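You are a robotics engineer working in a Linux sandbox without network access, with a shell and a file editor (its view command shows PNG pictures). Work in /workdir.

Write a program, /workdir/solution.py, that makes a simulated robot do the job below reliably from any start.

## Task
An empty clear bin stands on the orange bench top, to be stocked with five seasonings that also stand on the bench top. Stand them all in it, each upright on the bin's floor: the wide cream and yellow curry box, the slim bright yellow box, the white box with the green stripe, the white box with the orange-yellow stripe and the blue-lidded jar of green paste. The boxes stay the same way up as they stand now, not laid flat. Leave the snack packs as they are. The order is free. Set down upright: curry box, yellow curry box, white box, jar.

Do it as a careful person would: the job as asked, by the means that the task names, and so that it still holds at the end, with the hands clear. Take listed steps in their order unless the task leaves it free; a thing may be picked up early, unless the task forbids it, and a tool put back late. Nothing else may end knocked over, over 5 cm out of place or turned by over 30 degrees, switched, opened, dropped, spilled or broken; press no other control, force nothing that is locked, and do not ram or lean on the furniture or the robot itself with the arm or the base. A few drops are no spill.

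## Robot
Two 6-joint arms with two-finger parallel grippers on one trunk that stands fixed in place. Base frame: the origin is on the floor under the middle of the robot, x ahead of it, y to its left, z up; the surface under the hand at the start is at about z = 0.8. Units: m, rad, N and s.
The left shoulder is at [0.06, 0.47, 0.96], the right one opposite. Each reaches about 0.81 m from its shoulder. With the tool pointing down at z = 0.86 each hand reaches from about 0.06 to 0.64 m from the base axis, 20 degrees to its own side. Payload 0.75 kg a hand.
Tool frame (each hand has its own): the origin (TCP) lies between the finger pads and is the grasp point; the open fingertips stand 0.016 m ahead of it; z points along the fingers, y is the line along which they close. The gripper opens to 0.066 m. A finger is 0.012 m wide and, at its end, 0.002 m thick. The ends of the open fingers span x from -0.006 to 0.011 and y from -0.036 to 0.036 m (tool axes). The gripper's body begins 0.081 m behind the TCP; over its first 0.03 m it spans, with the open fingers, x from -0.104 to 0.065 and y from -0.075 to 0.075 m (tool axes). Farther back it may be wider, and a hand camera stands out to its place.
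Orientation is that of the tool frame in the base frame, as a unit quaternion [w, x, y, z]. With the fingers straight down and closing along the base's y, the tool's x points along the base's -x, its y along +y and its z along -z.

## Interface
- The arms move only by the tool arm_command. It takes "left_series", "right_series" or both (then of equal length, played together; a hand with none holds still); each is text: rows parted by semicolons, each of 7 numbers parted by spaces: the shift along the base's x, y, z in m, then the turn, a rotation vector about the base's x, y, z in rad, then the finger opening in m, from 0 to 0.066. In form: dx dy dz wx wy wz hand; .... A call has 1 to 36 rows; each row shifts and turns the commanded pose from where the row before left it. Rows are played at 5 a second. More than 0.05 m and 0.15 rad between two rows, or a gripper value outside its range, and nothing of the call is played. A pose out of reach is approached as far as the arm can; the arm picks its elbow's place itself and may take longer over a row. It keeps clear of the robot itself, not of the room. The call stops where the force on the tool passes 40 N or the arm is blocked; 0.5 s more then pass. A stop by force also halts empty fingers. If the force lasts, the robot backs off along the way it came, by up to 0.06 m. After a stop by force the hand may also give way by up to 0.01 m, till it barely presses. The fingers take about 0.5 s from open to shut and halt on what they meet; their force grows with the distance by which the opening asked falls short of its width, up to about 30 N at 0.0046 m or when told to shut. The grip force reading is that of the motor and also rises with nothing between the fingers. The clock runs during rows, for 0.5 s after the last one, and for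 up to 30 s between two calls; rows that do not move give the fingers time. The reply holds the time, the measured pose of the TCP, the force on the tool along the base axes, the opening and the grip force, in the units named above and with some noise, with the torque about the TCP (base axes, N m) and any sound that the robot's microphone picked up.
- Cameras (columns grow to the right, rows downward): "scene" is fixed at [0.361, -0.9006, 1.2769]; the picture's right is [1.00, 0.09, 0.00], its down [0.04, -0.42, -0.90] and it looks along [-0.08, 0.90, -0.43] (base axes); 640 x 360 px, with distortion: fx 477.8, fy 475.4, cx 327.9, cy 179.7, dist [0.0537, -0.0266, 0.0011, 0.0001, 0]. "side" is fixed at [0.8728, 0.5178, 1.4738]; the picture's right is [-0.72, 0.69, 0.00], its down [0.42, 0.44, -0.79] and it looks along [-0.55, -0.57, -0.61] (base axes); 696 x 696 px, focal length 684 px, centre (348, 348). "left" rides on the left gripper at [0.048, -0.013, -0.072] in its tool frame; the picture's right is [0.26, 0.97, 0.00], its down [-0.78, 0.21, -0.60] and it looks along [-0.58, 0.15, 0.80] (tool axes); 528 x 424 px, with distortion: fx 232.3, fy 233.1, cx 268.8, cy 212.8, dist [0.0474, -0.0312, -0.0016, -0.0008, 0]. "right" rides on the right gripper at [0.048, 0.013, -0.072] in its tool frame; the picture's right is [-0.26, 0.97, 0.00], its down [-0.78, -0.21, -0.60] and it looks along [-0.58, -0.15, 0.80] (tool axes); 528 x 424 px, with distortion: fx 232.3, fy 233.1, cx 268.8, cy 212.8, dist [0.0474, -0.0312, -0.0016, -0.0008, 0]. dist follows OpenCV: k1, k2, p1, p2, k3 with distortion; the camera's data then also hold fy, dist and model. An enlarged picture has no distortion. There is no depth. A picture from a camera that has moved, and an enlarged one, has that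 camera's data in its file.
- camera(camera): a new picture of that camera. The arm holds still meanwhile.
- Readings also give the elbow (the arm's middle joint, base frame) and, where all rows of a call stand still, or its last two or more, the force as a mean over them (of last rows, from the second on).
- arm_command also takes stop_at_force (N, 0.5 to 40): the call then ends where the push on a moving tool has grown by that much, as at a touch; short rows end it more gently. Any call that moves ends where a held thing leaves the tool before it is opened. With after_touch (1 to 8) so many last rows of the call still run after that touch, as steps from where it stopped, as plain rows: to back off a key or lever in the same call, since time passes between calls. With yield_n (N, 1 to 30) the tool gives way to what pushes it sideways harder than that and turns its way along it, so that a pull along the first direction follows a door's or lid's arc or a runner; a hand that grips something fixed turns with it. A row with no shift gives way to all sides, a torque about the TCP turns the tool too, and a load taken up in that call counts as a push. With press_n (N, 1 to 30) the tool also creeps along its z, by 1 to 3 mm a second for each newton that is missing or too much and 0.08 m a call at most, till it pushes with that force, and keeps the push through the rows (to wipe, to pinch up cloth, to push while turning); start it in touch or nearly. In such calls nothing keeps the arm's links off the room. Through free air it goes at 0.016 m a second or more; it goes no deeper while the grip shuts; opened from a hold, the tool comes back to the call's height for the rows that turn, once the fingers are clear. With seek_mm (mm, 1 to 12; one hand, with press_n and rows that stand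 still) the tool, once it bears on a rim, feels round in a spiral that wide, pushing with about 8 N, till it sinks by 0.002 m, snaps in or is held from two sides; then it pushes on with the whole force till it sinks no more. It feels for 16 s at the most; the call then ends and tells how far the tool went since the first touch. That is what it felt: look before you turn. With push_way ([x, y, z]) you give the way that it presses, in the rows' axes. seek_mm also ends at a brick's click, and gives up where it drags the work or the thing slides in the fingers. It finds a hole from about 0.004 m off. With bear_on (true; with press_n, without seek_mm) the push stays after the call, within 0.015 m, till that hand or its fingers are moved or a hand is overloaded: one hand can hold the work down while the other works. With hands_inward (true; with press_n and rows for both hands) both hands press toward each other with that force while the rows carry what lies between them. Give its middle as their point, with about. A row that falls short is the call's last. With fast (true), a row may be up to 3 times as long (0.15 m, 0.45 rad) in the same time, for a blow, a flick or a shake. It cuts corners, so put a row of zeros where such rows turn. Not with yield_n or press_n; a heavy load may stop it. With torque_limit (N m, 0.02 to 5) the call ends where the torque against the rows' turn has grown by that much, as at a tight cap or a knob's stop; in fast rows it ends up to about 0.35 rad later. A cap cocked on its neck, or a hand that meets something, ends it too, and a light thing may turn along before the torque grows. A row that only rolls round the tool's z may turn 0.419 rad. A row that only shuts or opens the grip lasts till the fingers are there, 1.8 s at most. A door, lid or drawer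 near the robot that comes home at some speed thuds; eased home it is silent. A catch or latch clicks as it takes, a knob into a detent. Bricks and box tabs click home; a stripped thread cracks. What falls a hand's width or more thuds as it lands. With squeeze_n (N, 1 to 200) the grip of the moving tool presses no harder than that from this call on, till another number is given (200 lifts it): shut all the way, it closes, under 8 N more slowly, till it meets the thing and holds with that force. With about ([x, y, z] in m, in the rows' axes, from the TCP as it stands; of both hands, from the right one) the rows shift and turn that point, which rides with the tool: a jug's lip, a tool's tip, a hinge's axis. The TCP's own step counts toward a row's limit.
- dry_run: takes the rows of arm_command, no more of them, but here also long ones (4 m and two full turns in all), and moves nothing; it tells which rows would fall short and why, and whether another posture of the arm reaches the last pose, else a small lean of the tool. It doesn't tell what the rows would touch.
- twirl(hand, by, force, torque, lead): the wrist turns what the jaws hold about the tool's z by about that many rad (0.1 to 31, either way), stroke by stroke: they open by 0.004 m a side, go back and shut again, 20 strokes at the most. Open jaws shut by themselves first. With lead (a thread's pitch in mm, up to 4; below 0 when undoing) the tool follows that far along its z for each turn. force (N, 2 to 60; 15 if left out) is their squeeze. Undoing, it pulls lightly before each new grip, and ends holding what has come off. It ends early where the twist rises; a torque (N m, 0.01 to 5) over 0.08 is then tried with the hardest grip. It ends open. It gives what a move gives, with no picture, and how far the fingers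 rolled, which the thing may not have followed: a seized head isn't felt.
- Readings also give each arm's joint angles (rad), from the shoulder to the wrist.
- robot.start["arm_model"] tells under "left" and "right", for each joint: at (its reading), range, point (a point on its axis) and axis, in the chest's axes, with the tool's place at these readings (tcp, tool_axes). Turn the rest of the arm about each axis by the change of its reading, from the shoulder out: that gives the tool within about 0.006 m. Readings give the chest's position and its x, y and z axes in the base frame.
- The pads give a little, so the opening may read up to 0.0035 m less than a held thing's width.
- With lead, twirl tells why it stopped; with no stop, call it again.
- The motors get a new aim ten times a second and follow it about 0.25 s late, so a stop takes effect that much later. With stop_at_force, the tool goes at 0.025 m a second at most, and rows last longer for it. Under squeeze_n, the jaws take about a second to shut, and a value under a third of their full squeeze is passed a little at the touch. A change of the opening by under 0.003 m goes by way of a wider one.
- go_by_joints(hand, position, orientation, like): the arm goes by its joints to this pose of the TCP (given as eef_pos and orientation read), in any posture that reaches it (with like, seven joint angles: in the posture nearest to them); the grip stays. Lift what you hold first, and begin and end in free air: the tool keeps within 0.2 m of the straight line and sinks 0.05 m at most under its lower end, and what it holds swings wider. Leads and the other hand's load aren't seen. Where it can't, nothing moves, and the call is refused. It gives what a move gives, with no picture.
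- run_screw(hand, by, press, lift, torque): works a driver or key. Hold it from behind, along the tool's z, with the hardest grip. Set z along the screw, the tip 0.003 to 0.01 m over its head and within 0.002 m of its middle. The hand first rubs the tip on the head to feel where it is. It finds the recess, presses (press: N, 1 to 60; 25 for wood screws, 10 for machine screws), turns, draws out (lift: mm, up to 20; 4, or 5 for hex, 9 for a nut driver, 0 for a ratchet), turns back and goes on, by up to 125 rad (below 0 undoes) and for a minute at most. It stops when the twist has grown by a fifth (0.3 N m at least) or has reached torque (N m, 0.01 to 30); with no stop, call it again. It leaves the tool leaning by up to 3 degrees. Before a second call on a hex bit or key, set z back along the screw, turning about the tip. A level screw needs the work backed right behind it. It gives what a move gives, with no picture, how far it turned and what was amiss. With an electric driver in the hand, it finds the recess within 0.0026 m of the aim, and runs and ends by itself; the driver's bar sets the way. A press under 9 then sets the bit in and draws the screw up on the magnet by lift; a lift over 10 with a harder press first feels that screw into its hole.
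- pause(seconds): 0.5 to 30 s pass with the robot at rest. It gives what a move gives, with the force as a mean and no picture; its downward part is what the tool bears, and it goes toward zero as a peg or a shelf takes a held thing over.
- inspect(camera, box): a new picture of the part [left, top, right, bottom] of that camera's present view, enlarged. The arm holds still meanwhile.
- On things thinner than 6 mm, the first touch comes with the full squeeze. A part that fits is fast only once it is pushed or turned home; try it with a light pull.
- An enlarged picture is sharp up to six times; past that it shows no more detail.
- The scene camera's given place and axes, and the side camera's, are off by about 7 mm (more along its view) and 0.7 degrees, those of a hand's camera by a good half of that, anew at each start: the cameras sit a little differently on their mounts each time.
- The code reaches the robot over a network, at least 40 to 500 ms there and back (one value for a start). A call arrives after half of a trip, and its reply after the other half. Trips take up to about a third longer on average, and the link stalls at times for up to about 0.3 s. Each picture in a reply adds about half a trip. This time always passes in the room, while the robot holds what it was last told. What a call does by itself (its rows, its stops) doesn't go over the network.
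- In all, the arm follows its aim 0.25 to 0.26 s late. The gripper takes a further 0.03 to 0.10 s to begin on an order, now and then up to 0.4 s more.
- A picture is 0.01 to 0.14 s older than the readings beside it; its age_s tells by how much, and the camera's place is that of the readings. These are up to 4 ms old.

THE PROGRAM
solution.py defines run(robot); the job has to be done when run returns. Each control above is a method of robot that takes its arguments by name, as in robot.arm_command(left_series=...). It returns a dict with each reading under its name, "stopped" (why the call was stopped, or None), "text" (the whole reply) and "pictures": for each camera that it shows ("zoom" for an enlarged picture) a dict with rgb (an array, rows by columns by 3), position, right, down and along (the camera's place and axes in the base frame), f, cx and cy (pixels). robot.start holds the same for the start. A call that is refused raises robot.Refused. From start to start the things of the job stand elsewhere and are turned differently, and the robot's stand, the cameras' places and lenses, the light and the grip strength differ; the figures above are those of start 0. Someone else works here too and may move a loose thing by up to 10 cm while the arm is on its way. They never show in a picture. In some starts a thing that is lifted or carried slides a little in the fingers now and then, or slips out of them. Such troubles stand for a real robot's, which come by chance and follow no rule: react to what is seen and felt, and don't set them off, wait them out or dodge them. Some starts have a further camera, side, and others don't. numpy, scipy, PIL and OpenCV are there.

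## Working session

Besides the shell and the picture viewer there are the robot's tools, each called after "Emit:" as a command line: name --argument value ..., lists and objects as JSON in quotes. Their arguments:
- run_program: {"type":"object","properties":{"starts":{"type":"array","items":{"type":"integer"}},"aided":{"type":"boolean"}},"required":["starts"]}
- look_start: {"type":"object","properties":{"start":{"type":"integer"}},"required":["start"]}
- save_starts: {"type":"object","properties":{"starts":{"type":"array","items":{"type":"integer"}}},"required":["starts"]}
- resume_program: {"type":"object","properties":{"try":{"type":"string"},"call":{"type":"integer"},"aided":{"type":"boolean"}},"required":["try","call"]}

Start 0 reads:
time: 0.0
left_eef_pos: [0.3443, 0.0847, 1.0419]
left_orientation: [-0.004, 0.0, 1.0, 0.006]
left_wrist_force: [-0.9, 0.4, -0.5]
left_wrist_torque: [-0.07, -0.04, -0.08]
left_finger_gap: 0.066
left_grasp_force: 0.0
left_joint angles: [0.935, 0.45, 0.0, 0.997, 0.0, 1.71, 0.934]
left_elbow: [0.1692, 0.3212, 1.2057]
right_eef_pos: [0.314, -0.1637, 1.0652]
right_orientation: [-0.004, 0.0, 1.0, -0.004]
right_wrist_force: [-0.2, 0.6, -0.1]
right_wrist_torque: [-0.05, 0.03, -0.03]
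right_finger_gap: 0.066
right_grasp_force: 0.1
right_joint angles: [0.878, 0.14, 0.0, 1.377, 0.002, 1.637, 0.876]
right_elbow: [0.1236, -0.392, 1.2499]
chest position: [-0.0, 0.0001, 0.96]
chest axes: [[1.0, -0.0002, 0.0], [0.0002, 1.0, 0.0], [0.0, 0.0, 1.0]]
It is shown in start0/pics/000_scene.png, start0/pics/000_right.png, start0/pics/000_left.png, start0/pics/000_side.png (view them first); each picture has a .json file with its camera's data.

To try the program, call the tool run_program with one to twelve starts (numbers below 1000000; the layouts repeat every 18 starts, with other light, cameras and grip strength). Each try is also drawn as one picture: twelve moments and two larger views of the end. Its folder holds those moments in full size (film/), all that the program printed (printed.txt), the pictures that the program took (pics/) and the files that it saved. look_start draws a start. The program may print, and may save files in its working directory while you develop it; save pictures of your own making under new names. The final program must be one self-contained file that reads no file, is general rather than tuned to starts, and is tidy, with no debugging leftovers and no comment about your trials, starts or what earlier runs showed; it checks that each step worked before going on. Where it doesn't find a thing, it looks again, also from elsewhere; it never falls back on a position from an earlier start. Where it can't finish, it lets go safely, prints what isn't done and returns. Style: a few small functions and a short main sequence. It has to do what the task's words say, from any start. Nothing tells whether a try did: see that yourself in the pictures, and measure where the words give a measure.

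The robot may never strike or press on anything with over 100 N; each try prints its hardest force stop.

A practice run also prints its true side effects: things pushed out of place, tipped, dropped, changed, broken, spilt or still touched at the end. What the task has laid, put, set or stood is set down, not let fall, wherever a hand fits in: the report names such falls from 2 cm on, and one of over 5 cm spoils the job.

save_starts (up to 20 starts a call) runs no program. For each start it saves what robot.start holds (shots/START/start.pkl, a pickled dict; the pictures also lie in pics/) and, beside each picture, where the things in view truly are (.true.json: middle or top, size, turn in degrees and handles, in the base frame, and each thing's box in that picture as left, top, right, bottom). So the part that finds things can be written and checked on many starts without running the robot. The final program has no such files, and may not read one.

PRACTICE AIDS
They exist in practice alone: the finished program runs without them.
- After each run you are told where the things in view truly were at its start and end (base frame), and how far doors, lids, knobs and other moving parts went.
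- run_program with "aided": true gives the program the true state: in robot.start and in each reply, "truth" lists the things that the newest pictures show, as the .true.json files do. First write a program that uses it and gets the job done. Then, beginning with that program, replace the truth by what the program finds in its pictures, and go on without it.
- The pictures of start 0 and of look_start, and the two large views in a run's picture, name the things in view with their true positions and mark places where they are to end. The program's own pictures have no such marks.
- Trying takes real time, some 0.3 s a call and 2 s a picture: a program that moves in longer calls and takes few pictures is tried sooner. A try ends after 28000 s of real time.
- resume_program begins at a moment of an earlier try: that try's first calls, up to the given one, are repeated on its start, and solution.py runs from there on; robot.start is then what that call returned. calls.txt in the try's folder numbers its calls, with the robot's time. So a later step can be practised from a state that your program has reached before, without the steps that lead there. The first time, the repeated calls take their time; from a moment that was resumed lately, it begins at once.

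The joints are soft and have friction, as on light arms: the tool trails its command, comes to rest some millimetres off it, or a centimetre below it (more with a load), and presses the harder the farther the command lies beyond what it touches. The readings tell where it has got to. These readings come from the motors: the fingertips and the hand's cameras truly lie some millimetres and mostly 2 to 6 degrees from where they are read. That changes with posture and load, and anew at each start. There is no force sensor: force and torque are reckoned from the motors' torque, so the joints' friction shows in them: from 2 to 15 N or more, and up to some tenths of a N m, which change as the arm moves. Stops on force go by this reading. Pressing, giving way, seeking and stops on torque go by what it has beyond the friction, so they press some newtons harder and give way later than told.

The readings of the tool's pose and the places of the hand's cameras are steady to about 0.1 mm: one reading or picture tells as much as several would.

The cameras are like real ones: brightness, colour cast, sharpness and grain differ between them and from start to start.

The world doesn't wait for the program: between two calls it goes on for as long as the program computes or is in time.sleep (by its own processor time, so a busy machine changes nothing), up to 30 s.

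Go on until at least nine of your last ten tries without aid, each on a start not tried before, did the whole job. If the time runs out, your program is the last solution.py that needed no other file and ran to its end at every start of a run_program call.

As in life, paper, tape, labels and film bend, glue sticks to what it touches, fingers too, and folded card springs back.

```bash
cd /workdir; ls -laR . | head -50; cat start0/pics/*.json; nproc; free -g; python3 -c "import cv2, scipy, numpy; print(cv2.__version__, scipy.__version__, numpy.__version__)"; pip list 2>/dev/null
```

```text
.:
total 16
drwxr-xr-x  4 agent agent 4096 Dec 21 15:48 .
drwxr-xr-x 22 root  root  4096 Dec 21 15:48 ..
drwxr-xr-x  2 agent agent 4096 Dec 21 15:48 pics
drwxr-xr-x  3 agent agent 4096 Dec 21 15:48 start0

./pics:
total 8
drwxr-xr-x 2 agent agent 4096 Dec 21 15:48 .
drwxr-xr-x 4 agent agent 4096 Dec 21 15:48 ..

./start0:
total 12
drwxr-xr-x 3 agent agent 4096 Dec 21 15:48 .
drwxr-xr-x 4 agent agent 4096 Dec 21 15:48 ..
drwxr-xr-x 2 agent agent 4096 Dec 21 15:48 pics

./start0/pics:
total 1604
drwxr-xr-x 2 agent agent   4096 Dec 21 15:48 .
drwxr-xr-x 3 agent agent   4096 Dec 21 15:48 ..
-rw-r--r-- 1 agent agent    277 Jan  1  1970 000_left.json
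-rw-r--r-- 1 agent agent 326089 Jan  1  1970 000_left.png
-rw-r--r-- 1 agent agent    281 Jan  1  1970 000_right.json
-rw-r--r-- 1 agent agent 328767 Jan  1  1970 000_right.png
-rw-r--r-- 1 agent agent    274 Jan  1  1970 000_scene.json
-rw-r--r-- 1 agent agent 329803 Jan  1  1970 000_scene.png
-rw-r--r-- 1 agent agent    198 Jan  1  1970 000_side.json
-rw-r--r-- 1 agent agent 623380 Jan  1  1970 000_side.png
{"position": [0.2965, 0.0722, 1.1152], "right": [-0.2551, 0.9668, 0.0133], "down": [0.7803, 0.1978, 0.5933], "along": [0.571, 0.1617, -0.8049], "f": 232.3, "cx": 268.8, "cy": 212.8, "fy": 233.1, "dist": [0.0474, -0.0312, -0.0016, -0.0008, 0], "model": "radial", "age_s": 0.072}{"position": [0.2669, -0.1511, 1.1383], "right": [0.2565, 0.9665, -0.0104], "down": [0.7797, -0.2005, 0.5931], "along": [0.5712, -0.1602, -0.8051], "f": 232.3, "cx": 268.8, "cy": 212.8, "fy": 233.1, "dist": [0.0474, -0.0312, -0.0016, -0.0008, 0], "model": "radial", "age_s": 0.093}{"position": [0.361, -0.9006, 1.2769], "right": [0.9962, 0.0869, 0.0], "down": [0.037, -0.4246, -0.9046], "along": [-0.0786, 0.9012, -0.4262], "f": 477.8, "cx": 327.9, "cy": 179.7, "fy": 475.4, "dist": [0.0537, -0.0266, 0.0011, 0.0001, 0], "model": "radial", "age_s": 0.093}{"position": [0.8728, 0.5178, 1.4738], "right": [-0.7212, 0.6927, 0.0], "down": [0.4228, 0.4402, -0.7921], "along": [-0.5487, -0.5713, -0.6104], "f": 684.4, "cx": 348.0, "cy": 348.0, "age_s": 0.076}2
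               total        used        free      shared  buff/cache   available
Mem:               3           0           3           0           0           3
Swap:              0           0           0
4.12.0 1.16.1 2.3.5
```

View /workdir/start0/pics/000_scene.png

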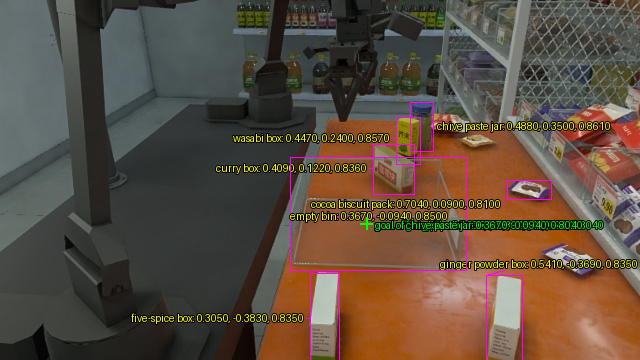

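View /workdir/start0/pics/000_side.png

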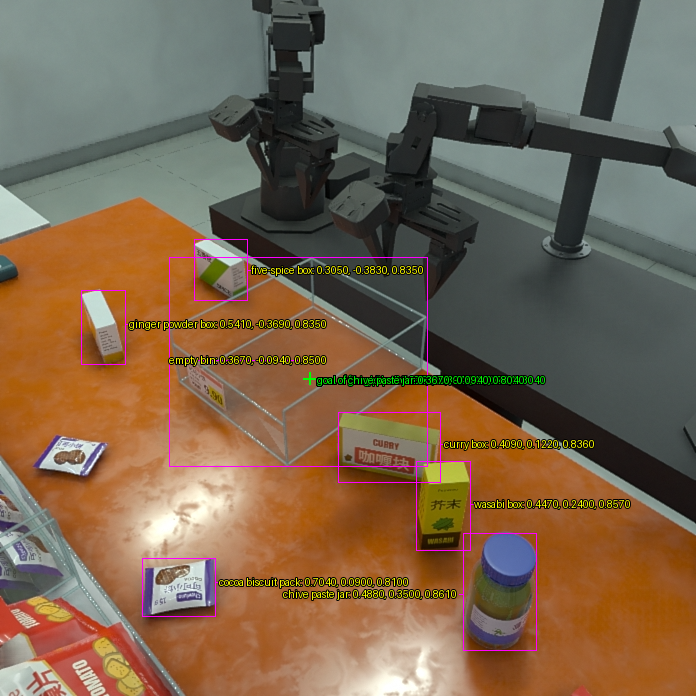

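View /workdir/start0/pics/000_left.png

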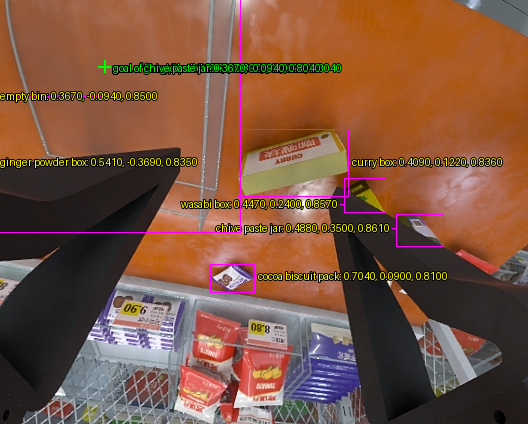

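View /workdir/start0/pics/000_right.png

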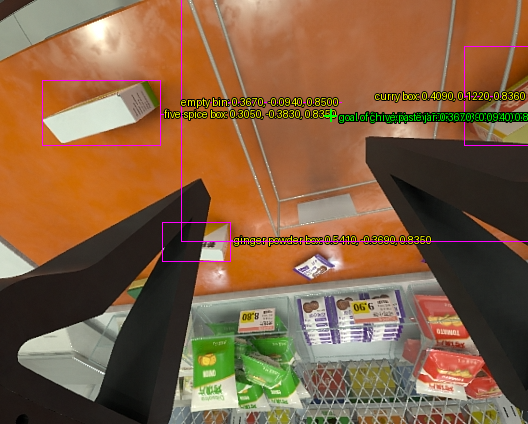

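Emit:
save_starts --starts '[0,1,2,3,4,5,6,7,8,9,10,11,12,13,14,15,16,17]'

```text
shots/0: start.pkl, pics/000_scene.true.json, pics/000_right.true.json, pics/000_left.true.json, pics/000_side.true.json
shots/1: start.pkl, pics/000_scene.true.json, pics/000_right.true.json, pics/000_left.true.json, pics/000_side.true.json
shots/2: start.pkl, pics/000_scene.true.json, pics/000_right.true.json, pics/000_left.true.json, pics/000_side.true.json
shots/3: start.pkl, pics/000_scene.true.json, pics/000_right.true.json, pics/000_left.true.json, pics/000_side.true.json
shots/4: start.pkl, pics/000_scene.true.json, pics/000_right.true.json, pics/000_left.true.json, pics/000_side.true.json
shots/5: start.pkl, pics/000_scene.true.json, pics/000_right.true.json, pics/000_left.true.json, pics/000_side.true.json
shots/6: start.pkl, pics/000_scene.true.json, pics/000_right.true.json, pics/000_left.true.json, pics/000_side.true.json
shots/7: start.pkl, pics/000_scene.true.json, pics/000_right.true.json, pics/000_left.true.json, pics/000_side.true.json
shots/8: start.pkl, pics/000_scene.true.json, pics/000_right.true.json, pics/000_left.true.json, pics/000_side.true.json
shots/9: start.pkl, pics/000_scene.true.json, pics/000_right.true.json, pics/000_left.true.json, pics/000_side.true.json
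shots/10: start.pkl, pics/000_scene.true.json, pics/000_right.true.json, pics/000_left.true.json, pics/000_side.true.json
shots/11: start.pkl, pics/000_scene.true.json, pics/000_right.true.json, pics/000_left.true.json, pics/000_side.true.json
shots/12: start.pkl, pics/000_scene.true.json, pics/000_right.true.json, pics/000_left.true.json, pics/000_side.true.json
shots/13: start.pkl, pics/000_scene.true.json, pics/000_right.true.json, pics/000_left.true.json, pics/000_side.true.json
shots/14: start.pkl, pics/000_scene.true.json, pics/000_right.true.json, pics/000_left.true.json, pics/000_side.true.json
shots/15: start.pkl, pics/000_scene.true.json, pics/000_right.true.json, pics/000_left.true.json, pics/000_side.true.json
shots/16: start.pkl, pics/000_scene.true.json, pics/000_right.true.json, pics/000_left.true.json, pics/000_side.true.json
shots/17: start.pkl, pics/000_scene.true.json, pics/000_right.true.json, pics/000_left.true.json, pics/000_side.true.json
```

```bash
cd /workdir; ls -R shots/0; cat shots/0/pics/000_scene.true.json; echo; cat shots/0/pics/000_side.true.json; echo; python3 -c "
import pickle, numpy as np
d=pickle.load(open('shots/0/start.pkl','rb'))
for k,v in d.items():
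    if k=='pictures':
        for c,p in v.items(): print(c,{a:(b.shape if a=='rgb' else b) for a,b in p.items()})
    else: print(k,':',v)
"; python3 --version; python3 -c "import torch"; python3 -c "import sklearn"; python3 -c "import matplotlib"; which gcc g++ cc
```

```text
shots/0:
pics
start.pkl

shots/0/pics:
000_left.json
000_left.png
000_left.true.json
000_right.json
000_right.png
000_right.true.json
000_scene.json
000_scene.png
000_scene.true.json
000_side.json
000_side.png
000_side.true.json
{"time_s": 0.0, "things": [{"name": "curry box", "centre": [0.409, 0.122, 0.836], "size": [0.125, 0.027, 0.072], "yaw": 121.0, "tilt": 0, "foot_top_z": [0.8, 0.872], "box": [373, 144, 414, 194]}, {"name": "empty bin", "top": [0.367, -0.094, 0.804], "size": [0.233, 0.27], "yaw": 92.0}, {"name": "wasabi box", "centre": [0.447, 0.24, 0.857], "size": [0.045, 0.03, 0.115], "yaw": -39.0, "tilt": 0, "foot_top_z": [0.8, 0.915], "box": [396, 117, 420, 164]}, {"name": "five-spice box", "centre": [0.305, -0.383, 0.835], "size": [0.105, 0.03, 0.07], "yaw": -89.0, "tilt": 0, "foot_top_z": [0.8, 0.87], "box": [310, 273, 339, 362]}, {"name": "ginger powder box", "centre": [0.541, -0.369, 0.835], "size": [0.105, 0.03, 0.07], "yaw": 74.0, "tilt": 0, "foot_top_z": [0.8, 0.87], "box": [486, 275, 522, 363]}, {"name": "chive paste jar", "centre": [0.488, 0.35, 0.861], "size": [0.062, 0.062, 0.122], "yaw": -174.0, "tilt": 0, "foot_top_z": [0.8, 0.922], "box": [410, 102, 433, 151]}, {"name": "empty bin", "centre": [0.367, -0.094, 0.85], "size": [0.243, 0.28, 0.1], "yaw": 92.0, "tilt": 0, "foot_top_z": [0.8, 0.9], "box": [290, 157, 466, 270]}, {"name": "cocoa biscuit pack", "centre": [0.704, 0.09, 0.81], "size": [0.058, 0.076, 0.021], "yaw": -124.0, "tilt": 0, "foot_top_z": [0.8, 0.821], "box":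 [507, 180, 551, 199]}]}
{"time_s": 0.0, "things": [{"name": "curry box", "centre": [0.409, 0.122, 0.836], "size": [0.125, 0.027, 0.072], "yaw": 121.0, "tilt": 0, "foot_top_z": [0.8, 0.872], "box": [338, 412, 440, 482]}, {"name": "empty bin", "top": [0.367, -0.094, 0.804], "size": [0.233, 0.27], "yaw": 92.0}, {"name": "wasabi box", "centre": [0.447, 0.24, 0.857], "size": [0.045, 0.03, 0.115], "yaw": -39.0, "tilt": 0, "foot_top_z": [0.8, 0.915], "box": [416, 461, 470, 550]}, {"name": "five-spice box", "centre": [0.305, -0.383, 0.835], "size": [0.105, 0.03, 0.07], "yaw": -89.0, "tilt": 0, "foot_top_z": [0.8, 0.87], "box": [194, 239, 247, 300]}, {"name": "ginger powder box", "centre": [0.541, -0.369, 0.835], "size": [0.105, 0.03, 0.07], "yaw": 74.0, "tilt": 0, "foot_top_z": [0.8, 0.87], "box": [81, 290, 125, 364]}, {"name": "chive paste jar", "centre": [0.488, 0.35, 0.861], "size": [0.062, 0.062, 0.122], "yaw": -174.0, "tilt": 0, "foot_top_z": [0.8, 0.922], "box": [463, 533, 536, 650]}, {"name": "empty bin", "centre": [0.367, -0.094, 0.85], "size": [0.243, 0.28, 0.1], "yaw": 92.0, "tilt": 0, "foot_top_z": [0.8, 0.9], "box": [169, 257, 427, 466]}, {"name": "cocoa biscuit pack", "centre": [0.704, 0.09, 0.81], "size": [0.058, 0.076, 0.021], "yaw": -124.0, "tilt": 0, "foot_top_z": [0.8, 0.821], "box": [142, 558, 215, 616]}]}
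stopped : None
text : time: 0.0
left_eef_pos: [0.3443, 0.0847, 1.0419]
left_orientation: [-0.004, 0.0, 1.0, 0.006]
left_wrist_force: [-0.9, 0.4, -0.5]
left_wrist_torque: [-0.07, -0.04, -0.08]
left_finger_gap: 0.066
left_grasp_force: 0.0
left_joint angles: [0.935, 0.45, 0.0, 0.997, 0.0, 1.71, 0.934]
left_elbow: [0.1692, 0.3212, 1.2057]
right_eef_pos: [0.314, -0.1637, 1.0652]
right_orientation: [-0.004, 0.0, 1.0, -0.004]
right_wrist_force: [-0.2, 0.6, -0.1]
right_wrist_torque: [-0.05, 0.03, -0.03]
right_finger_gap: 0.066
right_grasp_force: 0.1
right_joint angles: [0.878, 0.14, 0.0, 1.377, 0.002, 1.637, 0.876]
right_elbow: [0.1236, -0.392, 1.2499]
chest position: [-0.0, 0.0001, 0.96]
chest axes: [[1.0, -0.0002, 0.0], [0.0002, 1.0, 0.0], [0.0, 0.0, 1.0]]
time : 0.0
left_eef_pos : [0.3443, 0.0847, 1.0419]
left_orientation : [-0.004, 0.0, 1.0, 0.006]
left_wrist_force : [-0.9, 0.4, -0.5]
left_wrist_torque : [-0.07, -0.04, -0.08]
left_finger_gap : 0.066
left_grasp_force : 0.0
left_joint angles : [0.935, 0.45, 0.0, 0.997, 0.0, 1.71, 0.934]
left_elbow : [0.1692, 0.3212, 1.2057]
right_eef_pos : [0.314, -0.1637, 1.0652]
right_orientation : [-0.004, 0.0, 1.0, -0.004]
right_wrist_force : [-0.2, 0.6, -0.1]
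right_wrist_torque : [-0.05, 0.03, -0.03]
right_finger_gap : 0.066
right_grasp_force : 0.1
right_joint angles : [0.878, 0.14, 0.0, 1.377, 0.002, 1.637, 0.876]
right_elbow : [0.1236, -0.392, 1.2499]
chest position : [-0.0, 0.0001, 0.96]
chest axes : [[1.0, -0.0002, 0.0], [0.0002, 1.0, 0.0], [0.0, 0.0, 1.0]]
scene {'position': array([ 0.361 , -0.9006,  1.2769]), 'right': array([0.9962, 0.0869, 0.    ]), 'down': array([ 0.037 , -0.4246, -0.9046]), 'along': array([-0.0786,  0.9012, -0.4262]), 'f': 477.8, 'cx': 327.9, 'cy': 179.7, 'fy': 475.4, 'dist': array([ 0.0537, -0.0266,  0.0011,  0.0001,  0.    ]), 'model': 'radial', 'age_s': 0.093, 'rgb': (360, 640, 3)}
right {'position': array([ 0.2669, -0.1511,  1.1383]), 'right': array([ 0.2565,  0.9665, -0.0104]), 'down': array([ 0.7797, -0.2005,  0.5931]), 'along': array([ 0.5712, -0.1602, -0.8051]), 'f': 232.3, 'cx': 268.8, 'cy': 212.8, 'fy': 233.1, 'dist': array([ 0.0474, -0.0312, -0.0016, -0.0008,  0.    ]), 'model': 'radial', 'age_s': 0.093, 'rgb': (424, 528, 3)}
left {'position': array([0.2965, 0.0722, 1.1152]), 'right': array([-0.2551,  0.9668,  0.0133]), 'down': array([0.7803, 0.1978, 0.5933]), 'along': array([ 0.571 ,  0.1617, -0.8049]), 'f': 232.3, 'cx': 268.8, 'cy': 212.8, 'fy': 233.1, 'dist': array([ 0.0474, -0.0312, -0.0016, -0.0008,  0.    ]), 'model': 'radial', 'age_s': 0.072, 'rgb': (424, 528, 3)}
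side {'position': array([0.8728, 0.5178, 1.4738]), 'right': array([-0.7212,  0.6927,  0.    ]), 'down': array([ 0.4228,  0.4402, -0.7921]), 'along': array([-0.5487, -0.5713, -0.6104]), 'f': 684.4, 'cx': 348.0, 'cy': 348.0, 'age_s': 0.076, 'rgb': (696, 696, 3)}
arm_model : {'left': {'at': [0.93497, 0.4496, 0.0, 0.99676, 0.0007, 1.7106, 0.9341], 'range': [[-3.05433, 3.05433], [-1.81514, 1.22173], [0.0, 0.0], [0.03491, 3.10669], [-3.05433, 3.05433], [-1.8326, 2.19911], [-3.05433, 3.05433]], 'point': [[0.06, 0.47, -0.0481], [0.06, 0.47, 0.0], [0.06, 0.47, 0.0], [0.1693, 0.322, 0.2443], [0.2871, 0.1623, 0.2691], [0.346, 0.0825, 0.2816], [0.345, 0.0837, 0.1768]], 'axis': [[0.0, 0.0, -1.0], [0.8046, 0.5938, 0.0], [0.0, 0.0, 0.0], [0.8046, 0.5938, 0.0], [-0.5892, 0.7984, -0.1241], [0.8046, 0.5938, -0.0007], [0.0097, -0.012, 0.9999]], 'slides': [False, False, False, False, False, False, False], 'tcp': [0.3442, 0.0848, 0.0818], 'tool_axes': [[-1.0, 0.0002, 0.0089], [0.0003, 0.9999, 0.012], [-0.0089, 0.012, -0.9999]]}, 'right': {'at': [0.87755, 0.13945, 0.0, 1.37776, 0.00157, 1.63694, 0.87685], 'range': [[-3.05433, 3.05433], [-1.81514, 1.22173], [0.0, 0.0], [0.03491, 3.10669], [-3.05433, 3.05433], [-1.8326, 2.19911], [-3.05433, 3.05433]], 'point': [[0.06, -0.47, -0.048], [0.06, -0.47, 0.0], [0.06, -0.47, 0.0], [0.1243, -0.3926, 0.2888], [0.2519, -0.239, 0.2996], [0.3158, -0.1622, 0.3049], [0.3148, -0.1631, 0.2002]], 'axis': [[0.0, 0.0, 1.0], [-0.7692, 0.639, 0.0], [0.0, 0.0, 0.0], [-0.7692, 0.639, 0.0], [0.6381, 0.7681, 0.0537], [-0.7692, 0.639, 0.0015], [-0.0091, -0.0086, -0.9999]], 'slides': [False, False, False, False, False, False, False], 'tcp': [0.314, -0.1639, 0.1052], 'tool_axes': [[-1.0, 0.0001, 0.0083], [0.0, 1.0, -0.0086], [-0.0083, -0.0086, -0.9999]]}}
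Python 3.13.15Traceback (most recent call last):
  File "<string>", line 1, in <module>
    import torch
ModuleNotFoundError: No module named 'torch'
Traceback (most recent call last):
  File "<string>", line 1, in <module>
    import sklearn
ModuleNotFoundError: No module named 'sklearn'
Traceback (most recent call last):
  File "<string>", line 1, in <module>
    import matplotlib
ModuleNotFoundError: No module named 'matplotlib'
which: no gcc in (/usr/local/sbin:/usr/local/bin:/usr/sbin:/usr/bin:/sbin:/bin)
which: no g++ in (/usr/local/sbin:/usr/local/bin:/usr/sbin:/usr/bin:/sbin:/bin)
which: no cc in (/usr/local/sbin:/usr/local/bin:/usr/sbin:/usr/bin:/sbin:/bin)
```

```bash
cd /workdir; mkdir -p dev; cat > dev/lay.py <<'E'
import json,glob,pickle,numpy as np,cv2
for s in range(18):
    d=pickle.load(open(f'shots/{s}/start.pkl','rb'))
    T={}
    for f in glob.glob(f'shots/{s}/pics/*.true.json'):
        for t in json.load(open(f))['things']:
            if 'centre' in t: T[t['name']]=t
    print('start',s,list(d['pictures']),d['left_eef_pos'],d['right_eef_pos'],d['chest position'],d['chest axes'][0],d['pictures']['scene']['position'],d['pictures']['scene']['f'],d['pictures']['left']['f'], d['pictures']['side']['position'])
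    for n in sorted(T):
        t=T[n];print('   ',n,t['centre'],t['size'],t['yaw'])
ims=[cv2.imread(f'shots/{s}/pics/000_scene.png') for s in range(18)]
for k in range(2):
    m=np.vstack([np.hstack(ims[k*9+r*3:k*9+r*3+3]) for r in range(3)])
    cv2.imwrite(f'dev/scenes{k}.png',m)
E
python3 dev/lay.py
```

```text
start 0 ['scene', 'right', 'left', 'side'] [0.3443, 0.0847, 1.0419] [0.314, -0.1637, 1.0652] [-0.0, 0.0001, 0.96] [1.0, -0.0002, 0.0] [ 0.361  -0.9006  1.2769] 477.8 232.3 [0.8728 0.5178 1.4738]
    chive paste jar [0.488, 0.35, 0.861] [0.062, 0.062, 0.122] -174.0
    cocoa biscuit pack [0.704, 0.09, 0.81] [0.058, 0.076, 0.021] -124.0
    curry box [0.409, 0.122, 0.836] [0.125, 0.027, 0.072] 121.0
    empty bin [0.367, -0.094, 0.85] [0.243, 0.28, 0.1] 92.0
    five-spice box [0.305, -0.383, 0.835] [0.105, 0.03, 0.07] -89.0
    ginger powder box [0.541, -0.369, 0.835] [0.105, 0.03, 0.07] 74.0
    wasabi box [0.447, 0.24, 0.857] [0.045, 0.03, 0.115] -39.0
start 1 ['scene', 'right', 'left', 'side'] [0.2615, 0.1265, 1.0859] [0.3168, -0.1589, 1.1016] [-0.0, -0.0001, 0.96] [1.0, 0.0, 0.0] [0.1759 1.0592 1.4435] 478.9 232.3 [ 0.9339 -0.0779  1.5982]
    chive paste jar [0.436, 0.293, 0.861] [0.062, 0.062, 0.122] -160.0
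    curry box [0.417, 0.144, 0.836] [0.125, 0.027, 0.072] -15.0
    empty bin [0.359, -0.038, 0.85] [0.243, 0.28, 0.1] 91.0
    five-spice box [0.349, -0.414, 0.835] [0.105, 0.03, 0.07] -164.0
    ginger powder box [0.379, -0.322, 0.835] [0.105, 0.03, 0.07] 138.0
    wasabi box [0.533, 0.28, 0.857] [0.045, 0.03, 0.115] 149.0
start 2 ['scene', 'right', 'left', 'side'] [0.3179, 0.1573, 1.0363] [0.3374, -0.1063, 1.0227] [-0.0, -0.0, 0.96] [1.0, -0.0002, 0.0] [ 0.8623 -0.5488  1.3054] 437.2 232.3 [0.6608 0.4515 1.6234]
    chive paste jar [0.459, 0.325, 0.861] [0.062, 0.062, 0.122] -69.0
    cocoa biscuit pack [0.704, 0.14, 0.81] [0.058, 0.076, 0.021] -124.0
    curry box [0.332, 0.323, 0.836] [0.125, 0.027, 0.072] -83.0
    empty bin [0.356, -0.04, 0.85] [0.243, 0.28, 0.1] -2.0
    five-spice box [0.363, -0.295, 0.835] [0.105, 0.03, 0.07] 93.0
    ginger powder box [0.492, -0.27, 0.835] [0.105, 0.03, 0.07] -26.0Traceback (most recent call last):
  File "/workdir/dev/lay.py", line 10, in <module>
    t=T[n];print('   ',n,t['centre'],t['size'],t['yaw'])
                                     ~^^^^^^^^
KeyError: 'size'
```

```bash
cd /workdir; sed -i "s/t\['size'\],t\['yaw'\])/t.get('size'),t.get('yaw'))/; s/d\['pictures'\]\['side'\]\['position'\]/d['pictures'].get('side',{}).get('position')/" dev/lay.py; python3 dev/lay.py
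```

```text
start 0 ['scene', 'right', 'left', 'side'] [0.3443, 0.0847, 1.0419] [0.314, -0.1637, 1.0652] [-0.0, 0.0001, 0.96] [1.0, -0.0002, 0.0] [ 0.361  -0.9006  1.2769] 477.8 232.3 [0.8728 0.5178 1.4738]
    chive paste jar [0.488, 0.35, 0.861] [0.062, 0.062, 0.122] -174.0
    cocoa biscuit pack [0.704, 0.09, 0.81] [0.058, 0.076, 0.021] -124.0
    curry box [0.409, 0.122, 0.836] [0.125, 0.027, 0.072] 121.0
    empty bin [0.367, -0.094, 0.85] [0.243, 0.28, 0.1] 92.0
    five-spice box [0.305, -0.383, 0.835] [0.105, 0.03, 0.07] -89.0
    ginger powder box [0.541, -0.369, 0.835] [0.105, 0.03, 0.07] 74.0
    wasabi box [0.447, 0.24, 0.857] [0.045, 0.03, 0.115] -39.0
start 1 ['scene', 'right', 'left', 'side'] [0.2615, 0.1265, 1.0859] [0.3168, -0.1589, 1.1016] [-0.0, -0.0001, 0.96] [1.0, 0.0, 0.0] [0.1759 1.0592 1.4435] 478.9 232.3 [ 0.9339 -0.0779  1.5982]
    chive paste jar [0.436, 0.293, 0.861] [0.062, 0.062, 0.122] -160.0
    curry box [0.417, 0.144, 0.836] [0.125, 0.027, 0.072] -15.0
    empty bin [0.359, -0.038, 0.85] [0.243, 0.28, 0.1] 91.0
    five-spice box [0.349, -0.414, 0.835] [0.105, 0.03, 0.07] -164.0
    ginger powder box [0.379, -0.322, 0.835] [0.105, 0.03, 0.07] 138.0
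    wasabi box [0.533, 0.28, 0.857] [0.045, 0.03, 0.115] 149.0
start 2 ['scene', 'right', 'left', 'side'] [0.3179, 0.1573, 1.0363] [0.3374, -0.1063, 1.0227] [-0.0, -0.0, 0.96] [1.0, -0.0002, 0.0] [ 0.8623 -0.5488  1.3054] 437.2 232.3 [0.6608 0.4515 1.6234]
    chive paste jar [0.459, 0.325, 0.861] [0.062, 0.062, 0.122] -69.0
    cocoa biscuit pack [0.704, 0.14, 0.81] [0.058, 0.076, 0.021] -124.0
    curry box [0.332, 0.323, 0.836] [0.125, 0.027, 0.072] -83.0
    empty bin [0.356, -0.04, 0.85] [0.243, 0.28, 0.1] -2.0
    five-spice box [0.363, -0.295, 0.835] [0.105, 0.03, 0.07] 93.0
    ginger powder box [0.492, -0.27, 0.835] [0.105, 0.03, 0.07] -26.0
    left bench drawer [0.42, 0.28, 0.645] None None
    wasabi box [0.543, 0.152, 0.857] [0.045, 0.03, 0.115] 61.0
start 3 ['scene', 'right', 'left', 'side'] [0.3539, 0.0149, 0.9983] [0.3993, -0.3384, 1.0255] [0.0002, 0.0, 0.96] [1.0, 0.0, 0.0] [-0.0129 -0.8096  1.2511] 442.9 232.3 [ 0.8377 -0.6307  1.3793]
    chive paste jar [0.383, 0.218, 0.861] [0.062, 0.062, 0.122] -38.0
    cocoa biscuit pack [0.699, -0.172, 0.81] [0.058, 0.076, 0.021] 34.0
    curry box [0.316, 0.071, 0.836] [0.125, 0.027, 0.072] -3.0
    empty bin [0.359, -0.183, 0.85] [0.243, 0.28, 0.1] -6.0
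    five-spice box [0.318, -0.429, 0.835] [0.105, 0.03, 0.07] -118.0
    ginger powder box [0.553, -0.325, 0.835] [0.105, 0.03, 0.07] 66.0
    left bench drawer [0.42, 0.23, 0.645] None None
    onion rusk bag [0.819, -0.423, 0.958] [0.105, 0.14, 0.046] -90.0
    right bench drawer [0.42, -0.45, 0.645] None None
    sponge [0.7, -0.57, 0.816] None None
    wasabi box [0.578, 0.126, 0.857] [0.045, 0.03, 0.115] -100.0
start 4 ['scene', 'right', 'left', 'side'] [0.3303, 0.128, 1.0488] [0.3144, -0.164, 1.078] [0.0, 0.0, 0.9599] [1.0, -0.0002, 0.0] [ 0.7112 -0.7543  1.334 ] 416.1 232.3 [0.7666 0.5678 1.5462]
    chive paste jar [0.374, 0.417, 0.861] [0.062, 0.062, 0.122] -109.0
    cocoa biscuit pack [0.704, 0.14, 0.81] [0.058, 0.076, 0.021] -124.0
    curry box [0.336, 0.168, 0.836] [0.125, 0.027, 0.072] 137.0
    empty bin [0.394, -0.043, 0.85] [0.243, 0.28, 0.1] 83.0
    five-spice box [0.253, -0.367, 0.835] [0.105, 0.03, 0.07] 91.0
    ginger powder box [0.419, -0.401, 0.835] [0.105, 0.03, 0.07] 120.0
    wasabi box [0.49, 0.172, 0.857] [0.045, 0.03, 0.115] -30.0
start 5 ['scene', 'right', 'left', 'side'] [0.3454, 0.0789, 0.9994] [0.291, -0.2022, 1.1136] [0.0, 0.0001, 0.9601] [1.0, 0.0, 0.0] [ 0.813  -0.7866  1.1888] 466.4 232.3 [ 0.974  -0.1372  1.5983]
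    chive paste jar [0.534, 0.317, 0.861] [0.062, 0.062, 0.122] -131.0
    cocoa biscuit pack [0.704, 0.09, 0.81] [0.058, 0.076, 0.021] -124.0
    curry box [0.262, 0.154, 0.836] [0.125, 0.027, 0.072] 134.0
    empty bin [0.423, -0.072, 0.85] [0.243, 0.28, 0.1] 87.0
    five-spice box [0.34, -0.419, 0.835] [0.105, 0.03, 0.07] -140.0
    ginger powder box [0.569, -0.36, 0.835] [0.105, 0.03, 0.07] -104.0
    wasabi box [0.523, 0.126, 0.857] [0.045, 0.03, 0.115] -51.0
start 6 ['scene', 'right', 'left', 'side'] [0.341, 0.0953, 1.0] [0.3605, -0.2119, 1.0353] [0.0001, 0.0001, 0.9599] [1.0, -0.0002, 0.0] [ 0.0887 -0.8345  1.2461] 435.5 232.3 [ 0.9195 -0.0381  1.6253]
    chive paste jar [0.389, 0.38, 0.861] [0.062, 0.062, 0.122] 105.0
    cocoa biscuit pack [0.699, -0.122, 0.81] [0.058, 0.076, 0.021] 34.0
    curry box [0.379, 0.174, 0.836] [0.125, 0.027, 0.072] -62.0
    empty bin [0.439, -0.108, 0.85] [0.243, 0.28, 0.1] -1.0
    five-spice box [0.284, -0.391, 0.835] [0.105, 0.03, 0.07] 14.0
    ginger powder box [0.414, -0.346, 0.835] [0.105, 0.03, 0.07] -58.0
    left bench drawer [0.42, 0.28, 0.645] None None
    right bench drawer [0.419, -0.4, 0.645] None None
    wasabi box [0.48, 0.2, 0.857] [0.045, 0.03, 0.115] -104.0
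start 7 ['scene', 'right', 'left', 'side'] [0.3655, 0.2027, 1.0369] [0.3335, -0.1184, 0.9993] [0.0, 0.0001, 0.96] [1.0, 0.0, 0.0] [0.7296 1.0561 1.3724] 478.9 232.3 [0.773  0.1862 1.6845]
    chive paste jar [0.485, 0.322, 0.861] [0.062, 0.062, 0.122] 153.0
    cocoa biscuit pack [0.699, -0.072, 0.81] [0.058, 0.076, 0.021] 34.0
    curry box [0.334, 0.299, 0.836] [0.125, 0.027, 0.072] 88.0
    empty bin [0.344, -0.007, 0.85] [0.243, 0.28, 0.1] 95.0
    five-spice box [0.268, -0.359, 0.835] [0.105, 0.03, 0.07] -71.0
    ginger powder box [0.415, -0.389, 0.835] [0.105, 0.03, 0.07] -158.0
    wasabi box [0.522, 0.24, 0.857] [0.045, 0.03, 0.115] 66.0
start 8 ['scene', 'right', 'left', 'side'] [0.3416, 0.093, 0.999] [0.3031, -0.1833, 1.0919] [0.0001, -0.0001, 0.96] [1.0, -0.0002, 0.0] [0.497  1.1006 1.356 ] 478.9 232.3 [0.8113 0.3215 1.6393]
    chive paste jar [0.444, 0.322, 0.861] [0.062, 0.062, 0.122] 107.0
    curry box [0.485, 0.125, 0.836] [0.125, 0.027, 0.072] -70.0
    empty bin [0.386, -0.112, 0.85] [0.243, 0.28, 0.1] 4.0
    five-spice box [0.366, -0.477, 0.835] [0.105, 0.03, 0.07] -145.0
    ginger powder box [0.538, -0.329, 0.835] [0.105, 0.03, 0.07] 31.0
    left bench drawer [0.47, 0.23, 0.645] None None
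    wasabi box [0.588, 0.172, 0.857] [0.045, 0.03, 0.115] -91.0
start 9 ['scene', 'right', 'left', 'side'] [0.3237, 0.1448, 1.0641] [0.329, -0.1311, 1.0559] [-0.0002, 0.0, 0.96] [1.0, -0.0002, 0.0] [ 0.8235 -0.6983  1.2628] 436.7 232.3 [0.679  0.6589 1.4115]
    chive paste jar [0.524, 0.32, 0.861] [0.062, 0.062, 0.122] -87.0
    curry box [0.327, 0.33, 0.836] [0.125, 0.027, 0.072] -134.0
    empty bin [0.404, 0.001, 0.85] [0.243, 0.28, 0.1] -96.0
    five-spice box [0.306, -0.387, 0.835] [0.105, 0.03, 0.07] 55.0
    ginger powder box [0.503, -0.358, 0.835] [0.105, 0.03, 0.07] -165.0
    wasabi box [0.507, 0.188, 0.857] [0.045, 0.03, 0.115] -124.0
start 10 ['scene', 'right', 'left', 'side'] [0.3368, 0.1085, 0.9991] [0.3333, -0.1187, 0.9997] [0.0, -0.0001, 0.9598] [1.0, 0.0, 0.0] [0.1884 0.7409 1.2465] 478.9 232.3 [0.6777 0.4832 1.4946]
    chive paste jar [0.516, 0.248, 0.861] [0.062, 0.062, 0.122] 128.0
    cocoa biscuit pack [0.704, 0.14, 0.81] [0.058, 0.076, 0.021] -124.0
    curry box [0.262, 0.233, 0.836] [0.125, 0.027, 0.072] 122.0
    empty bin [0.365, -0.042, 0.85] [0.243, 0.28, 0.1] 176.0
    five-spice box [0.282, -0.345, 0.835] [0.105, 0.03, 0.07] -139.0
    ginger powder box [0.372, -0.29, 0.835] [0.105, 0.03, 0.07] 88.0
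    wasabi box [0.363, 0.263, 0.857] [0.045, 0.03, 0.115] -138.0
start 11 ['scene', 'right', 'left', 'side'] [0.3301, 0.1282, 0.9998] [0.3686, -0.1974, 0.9999] [-0.0001, 0.0001, 0.9602] [1.0, 0.0, 0.0] [ 0.7241 -0.783   1.2576] 466.4 232.3 [ 0.9318 -0.2433  1.5774]
    chive paste jar [0.539, 0.263, 0.861] [0.062, 0.062, 0.122] -154.0
    cocoa biscuit pack [0.704, 0.14, 0.81] [0.058, 0.076, 0.021] -124.0
    curry box [0.335, 0.203, 0.836] [0.125, 0.027, 0.072] -28.0
    empty bin [0.455, -0.047, 0.85] [0.243, 0.28, 0.1] 78.0
    five-spice box [0.349, -0.253, 0.835] [0.105, 0.03, 0.07] -175.0
    ginger powder box [0.358, -0.395, 0.835] [0.105, 0.03, 0.07] 73.0
    wasabi box [0.45, 0.297, 0.857] [0.045, 0.03, 0.115] 164.0
start 12 ['scene', 'right', 'left', 'side'] [0.3327, 0.1223, 1.0446] [0.3231, -0.1444, 1.023] [0.0, -0.0001, 0.96] [1.0, 0.0, 0.0] [ 0.365  -1.1791  1.3712] 478.9 232.3 [0.893  0.7283 1.853 ]
    chive paste jar [0.353, 0.396, 0.861] [0.062, 0.062, 0.122] -70.0
    curry box [0.403, 0.268, 0.836] [0.125, 0.027, 0.072] 174.0
    empty bin [0.435, -0.031, 0.85] [0.243, 0.28, 0.1] 1.0
    five-spice box [0.369, -0.357, 0.835] [0.105, 0.03, 0.07] -115.0
    ginger powder box [0.56, -0.321, 0.835] [0.105, 0.03, 0.07] -100.0
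    wasabi box [0.539, 0.198, 0.857] [0.045, 0.03, 0.115] 47.0
start 13 ['scene', 'right', 'left', 'side'] [0.3698, 0.1964, 1.0382] [0.3297, -0.1293, 1.0592] [0.0, 0.0, 0.96] [1.0, 0.0, 0.0] [ 0.7729 -0.7396  1.1978] 478.9 232.3 [ 0.8713 -0.4714  1.9906]
    chive paste jar [0.491, 0.36, 0.861] [0.062, 0.062, 0.122] 37.0
    cocoa biscuit pack [0.699, -0.072, 0.81] [0.058, 0.076, 0.021] 34.0
    curry box [0.318, 0.178, 0.836] [0.125, 0.027, 0.072] 27.0
    empty bin [0.345, -0.014, 0.85] [0.243, 0.28, 0.1] 89.0
    five-spice box [0.273, -0.342, 0.835] [0.105, 0.03, 0.07] 58.0
    ginger powder box [0.45, -0.218, 0.835] [0.105, 0.03, 0.07] 52.0
    wasabi box [0.565, 0.216, 0.857] [0.045, 0.03, 0.115] 6.0
start 14 ['scene', 'right', 'left', 'side'] [0.3212, 0.149, 1.0645] [0.3328, -0.1207, 1.0] [-0.0, 0.0002, 0.9599] [1.0, 0.0, 0.0] [ 0.5618 -0.7198  1.2378] 465.5 232.3 [0.794  0.7356 1.4392]
    chive paste jar [0.351, 0.457, 0.861] [0.062, 0.062, 0.122] 84.0
    cocoa biscuit pack [0.699, -0.072, 0.81] [0.058, 0.076, 0.021] 34.0
    curry box [0.281, 0.194, 0.836] [0.125, 0.027, 0.072] 171.0
    empty bin [0.44, 0.002, 0.85] [0.243, 0.28, 0.1] -90.0
    five-spice box [0.392, -0.206, 0.835] [0.105, 0.03, 0.07] -65.0
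    ginger powder box [0.563, -0.187, 0.835] [0.105, 0.03, 0.07] -58.0
    wasabi box [0.482, 0.179, 0.857] [0.045, 0.03, 0.115] -115.0
start 15 ['scene', 'right', 'left', 'side'] [0.263, 0.124, 1.076] [0.3318, -0.1236, 1.0428] [0.0001, -0.0, 0.9599] [1.0, -0.0002, 0.0] [0.1795 1.1854 1.4242] 478.9 232.3 [0.8508 0.0179 1.6894]
    chive paste jar [0.427, 0.407, 0.861] [0.062, 0.062, 0.122] 130.0
    cocoa biscuit pack [0.699, -0.122, 0.81] [0.058, 0.076, 0.021] 34.0
    curry box [0.266, 0.302, 0.836] [0.125, 0.027, 0.072] -89.0
    empty bin [0.403, -0.055, 0.85] [0.243, 0.28, 0.1] 9.0
    five-spice box [0.321, -0.289, 0.835] [0.105, 0.03, 0.07] 156.0
    ginger powder box [0.346, -0.409, 0.835] [0.105, 0.03, 0.07] -163.0
    wasabi box [0.419, 0.246, 0.857] [0.045, 0.03, 0.115] 93.0
start 16 ['scene', 'right', 'left', 'side'] [0.2663, 0.1152, 1.0849] [0.3698, -0.1942, 1.0003] [-0.0002, 0.0001, 0.9601] [1.0, 0.0, 0.0] [ 0.8407 -0.7593  1.1352] 478.9 232.3 [1.1219 0.6833 1.802 ]
    chive paste jar [0.602, 0.373, 0.861] [0.062, 0.062, 0.122] 50.0
    cocoa biscuit pack [0.749, -0.072, 0.81] [0.058, 0.076, 0.021] 34.0
    curry box [0.315, 0.296, 0.836] [0.125, 0.027, 0.072] 18.0
    empty bin [0.496, -0.079, 0.85] [0.243, 0.28, 0.1] 68.0
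    five-spice box [0.358, -0.298, 0.835] [0.105, 0.03, 0.07] -177.0
    ginger powder box [0.624, -0.306, 0.835] [0.105, 0.03, 0.07] -21.0
    right bench drawer [0.47, -0.35, 0.645] None None
    wasabi box [0.539, 0.274, 0.857] [0.045, 0.03, 0.115] -106.0
start 17 ['scene', 'right', 'left', 'side'] [0.3374, 0.1074, 1.0391] [0.3028, -0.1837, 1.1167] [0.0001, -0.0001, 0.9599] [1.0, 0.0, 0.0] [ 0.0467 -0.7664  1.3129] 478.9 232.3 [1.0562 0.9252 1.9698]
    chive paste jar [0.38, 0.177, 0.861] [0.062, 0.062, 0.122] 128.0
    cocoa biscuit pack [0.704, 0.09, 0.81] [0.058, 0.076, 0.021] -124.0
    curry box [0.293, 0.272, 0.836] [0.125, 0.027, 0.072] 25.0
    empty bin [0.362, -0.071, 0.85] [0.243, 0.28, 0.1] -99.0
    five-spice box [0.275, -0.307, 0.835] [0.105, 0.03, 0.07] -34.0
    ginger powder box [0.367, -0.319, 0.835] [0.105, 0.03, 0.07] -80.0
    left bench drawer [0.42, 0.23, 0.645] None None
    wasabi box [0.462, 0.188, 0.857] [0.045, 0.03, 0.115] 174.0
```

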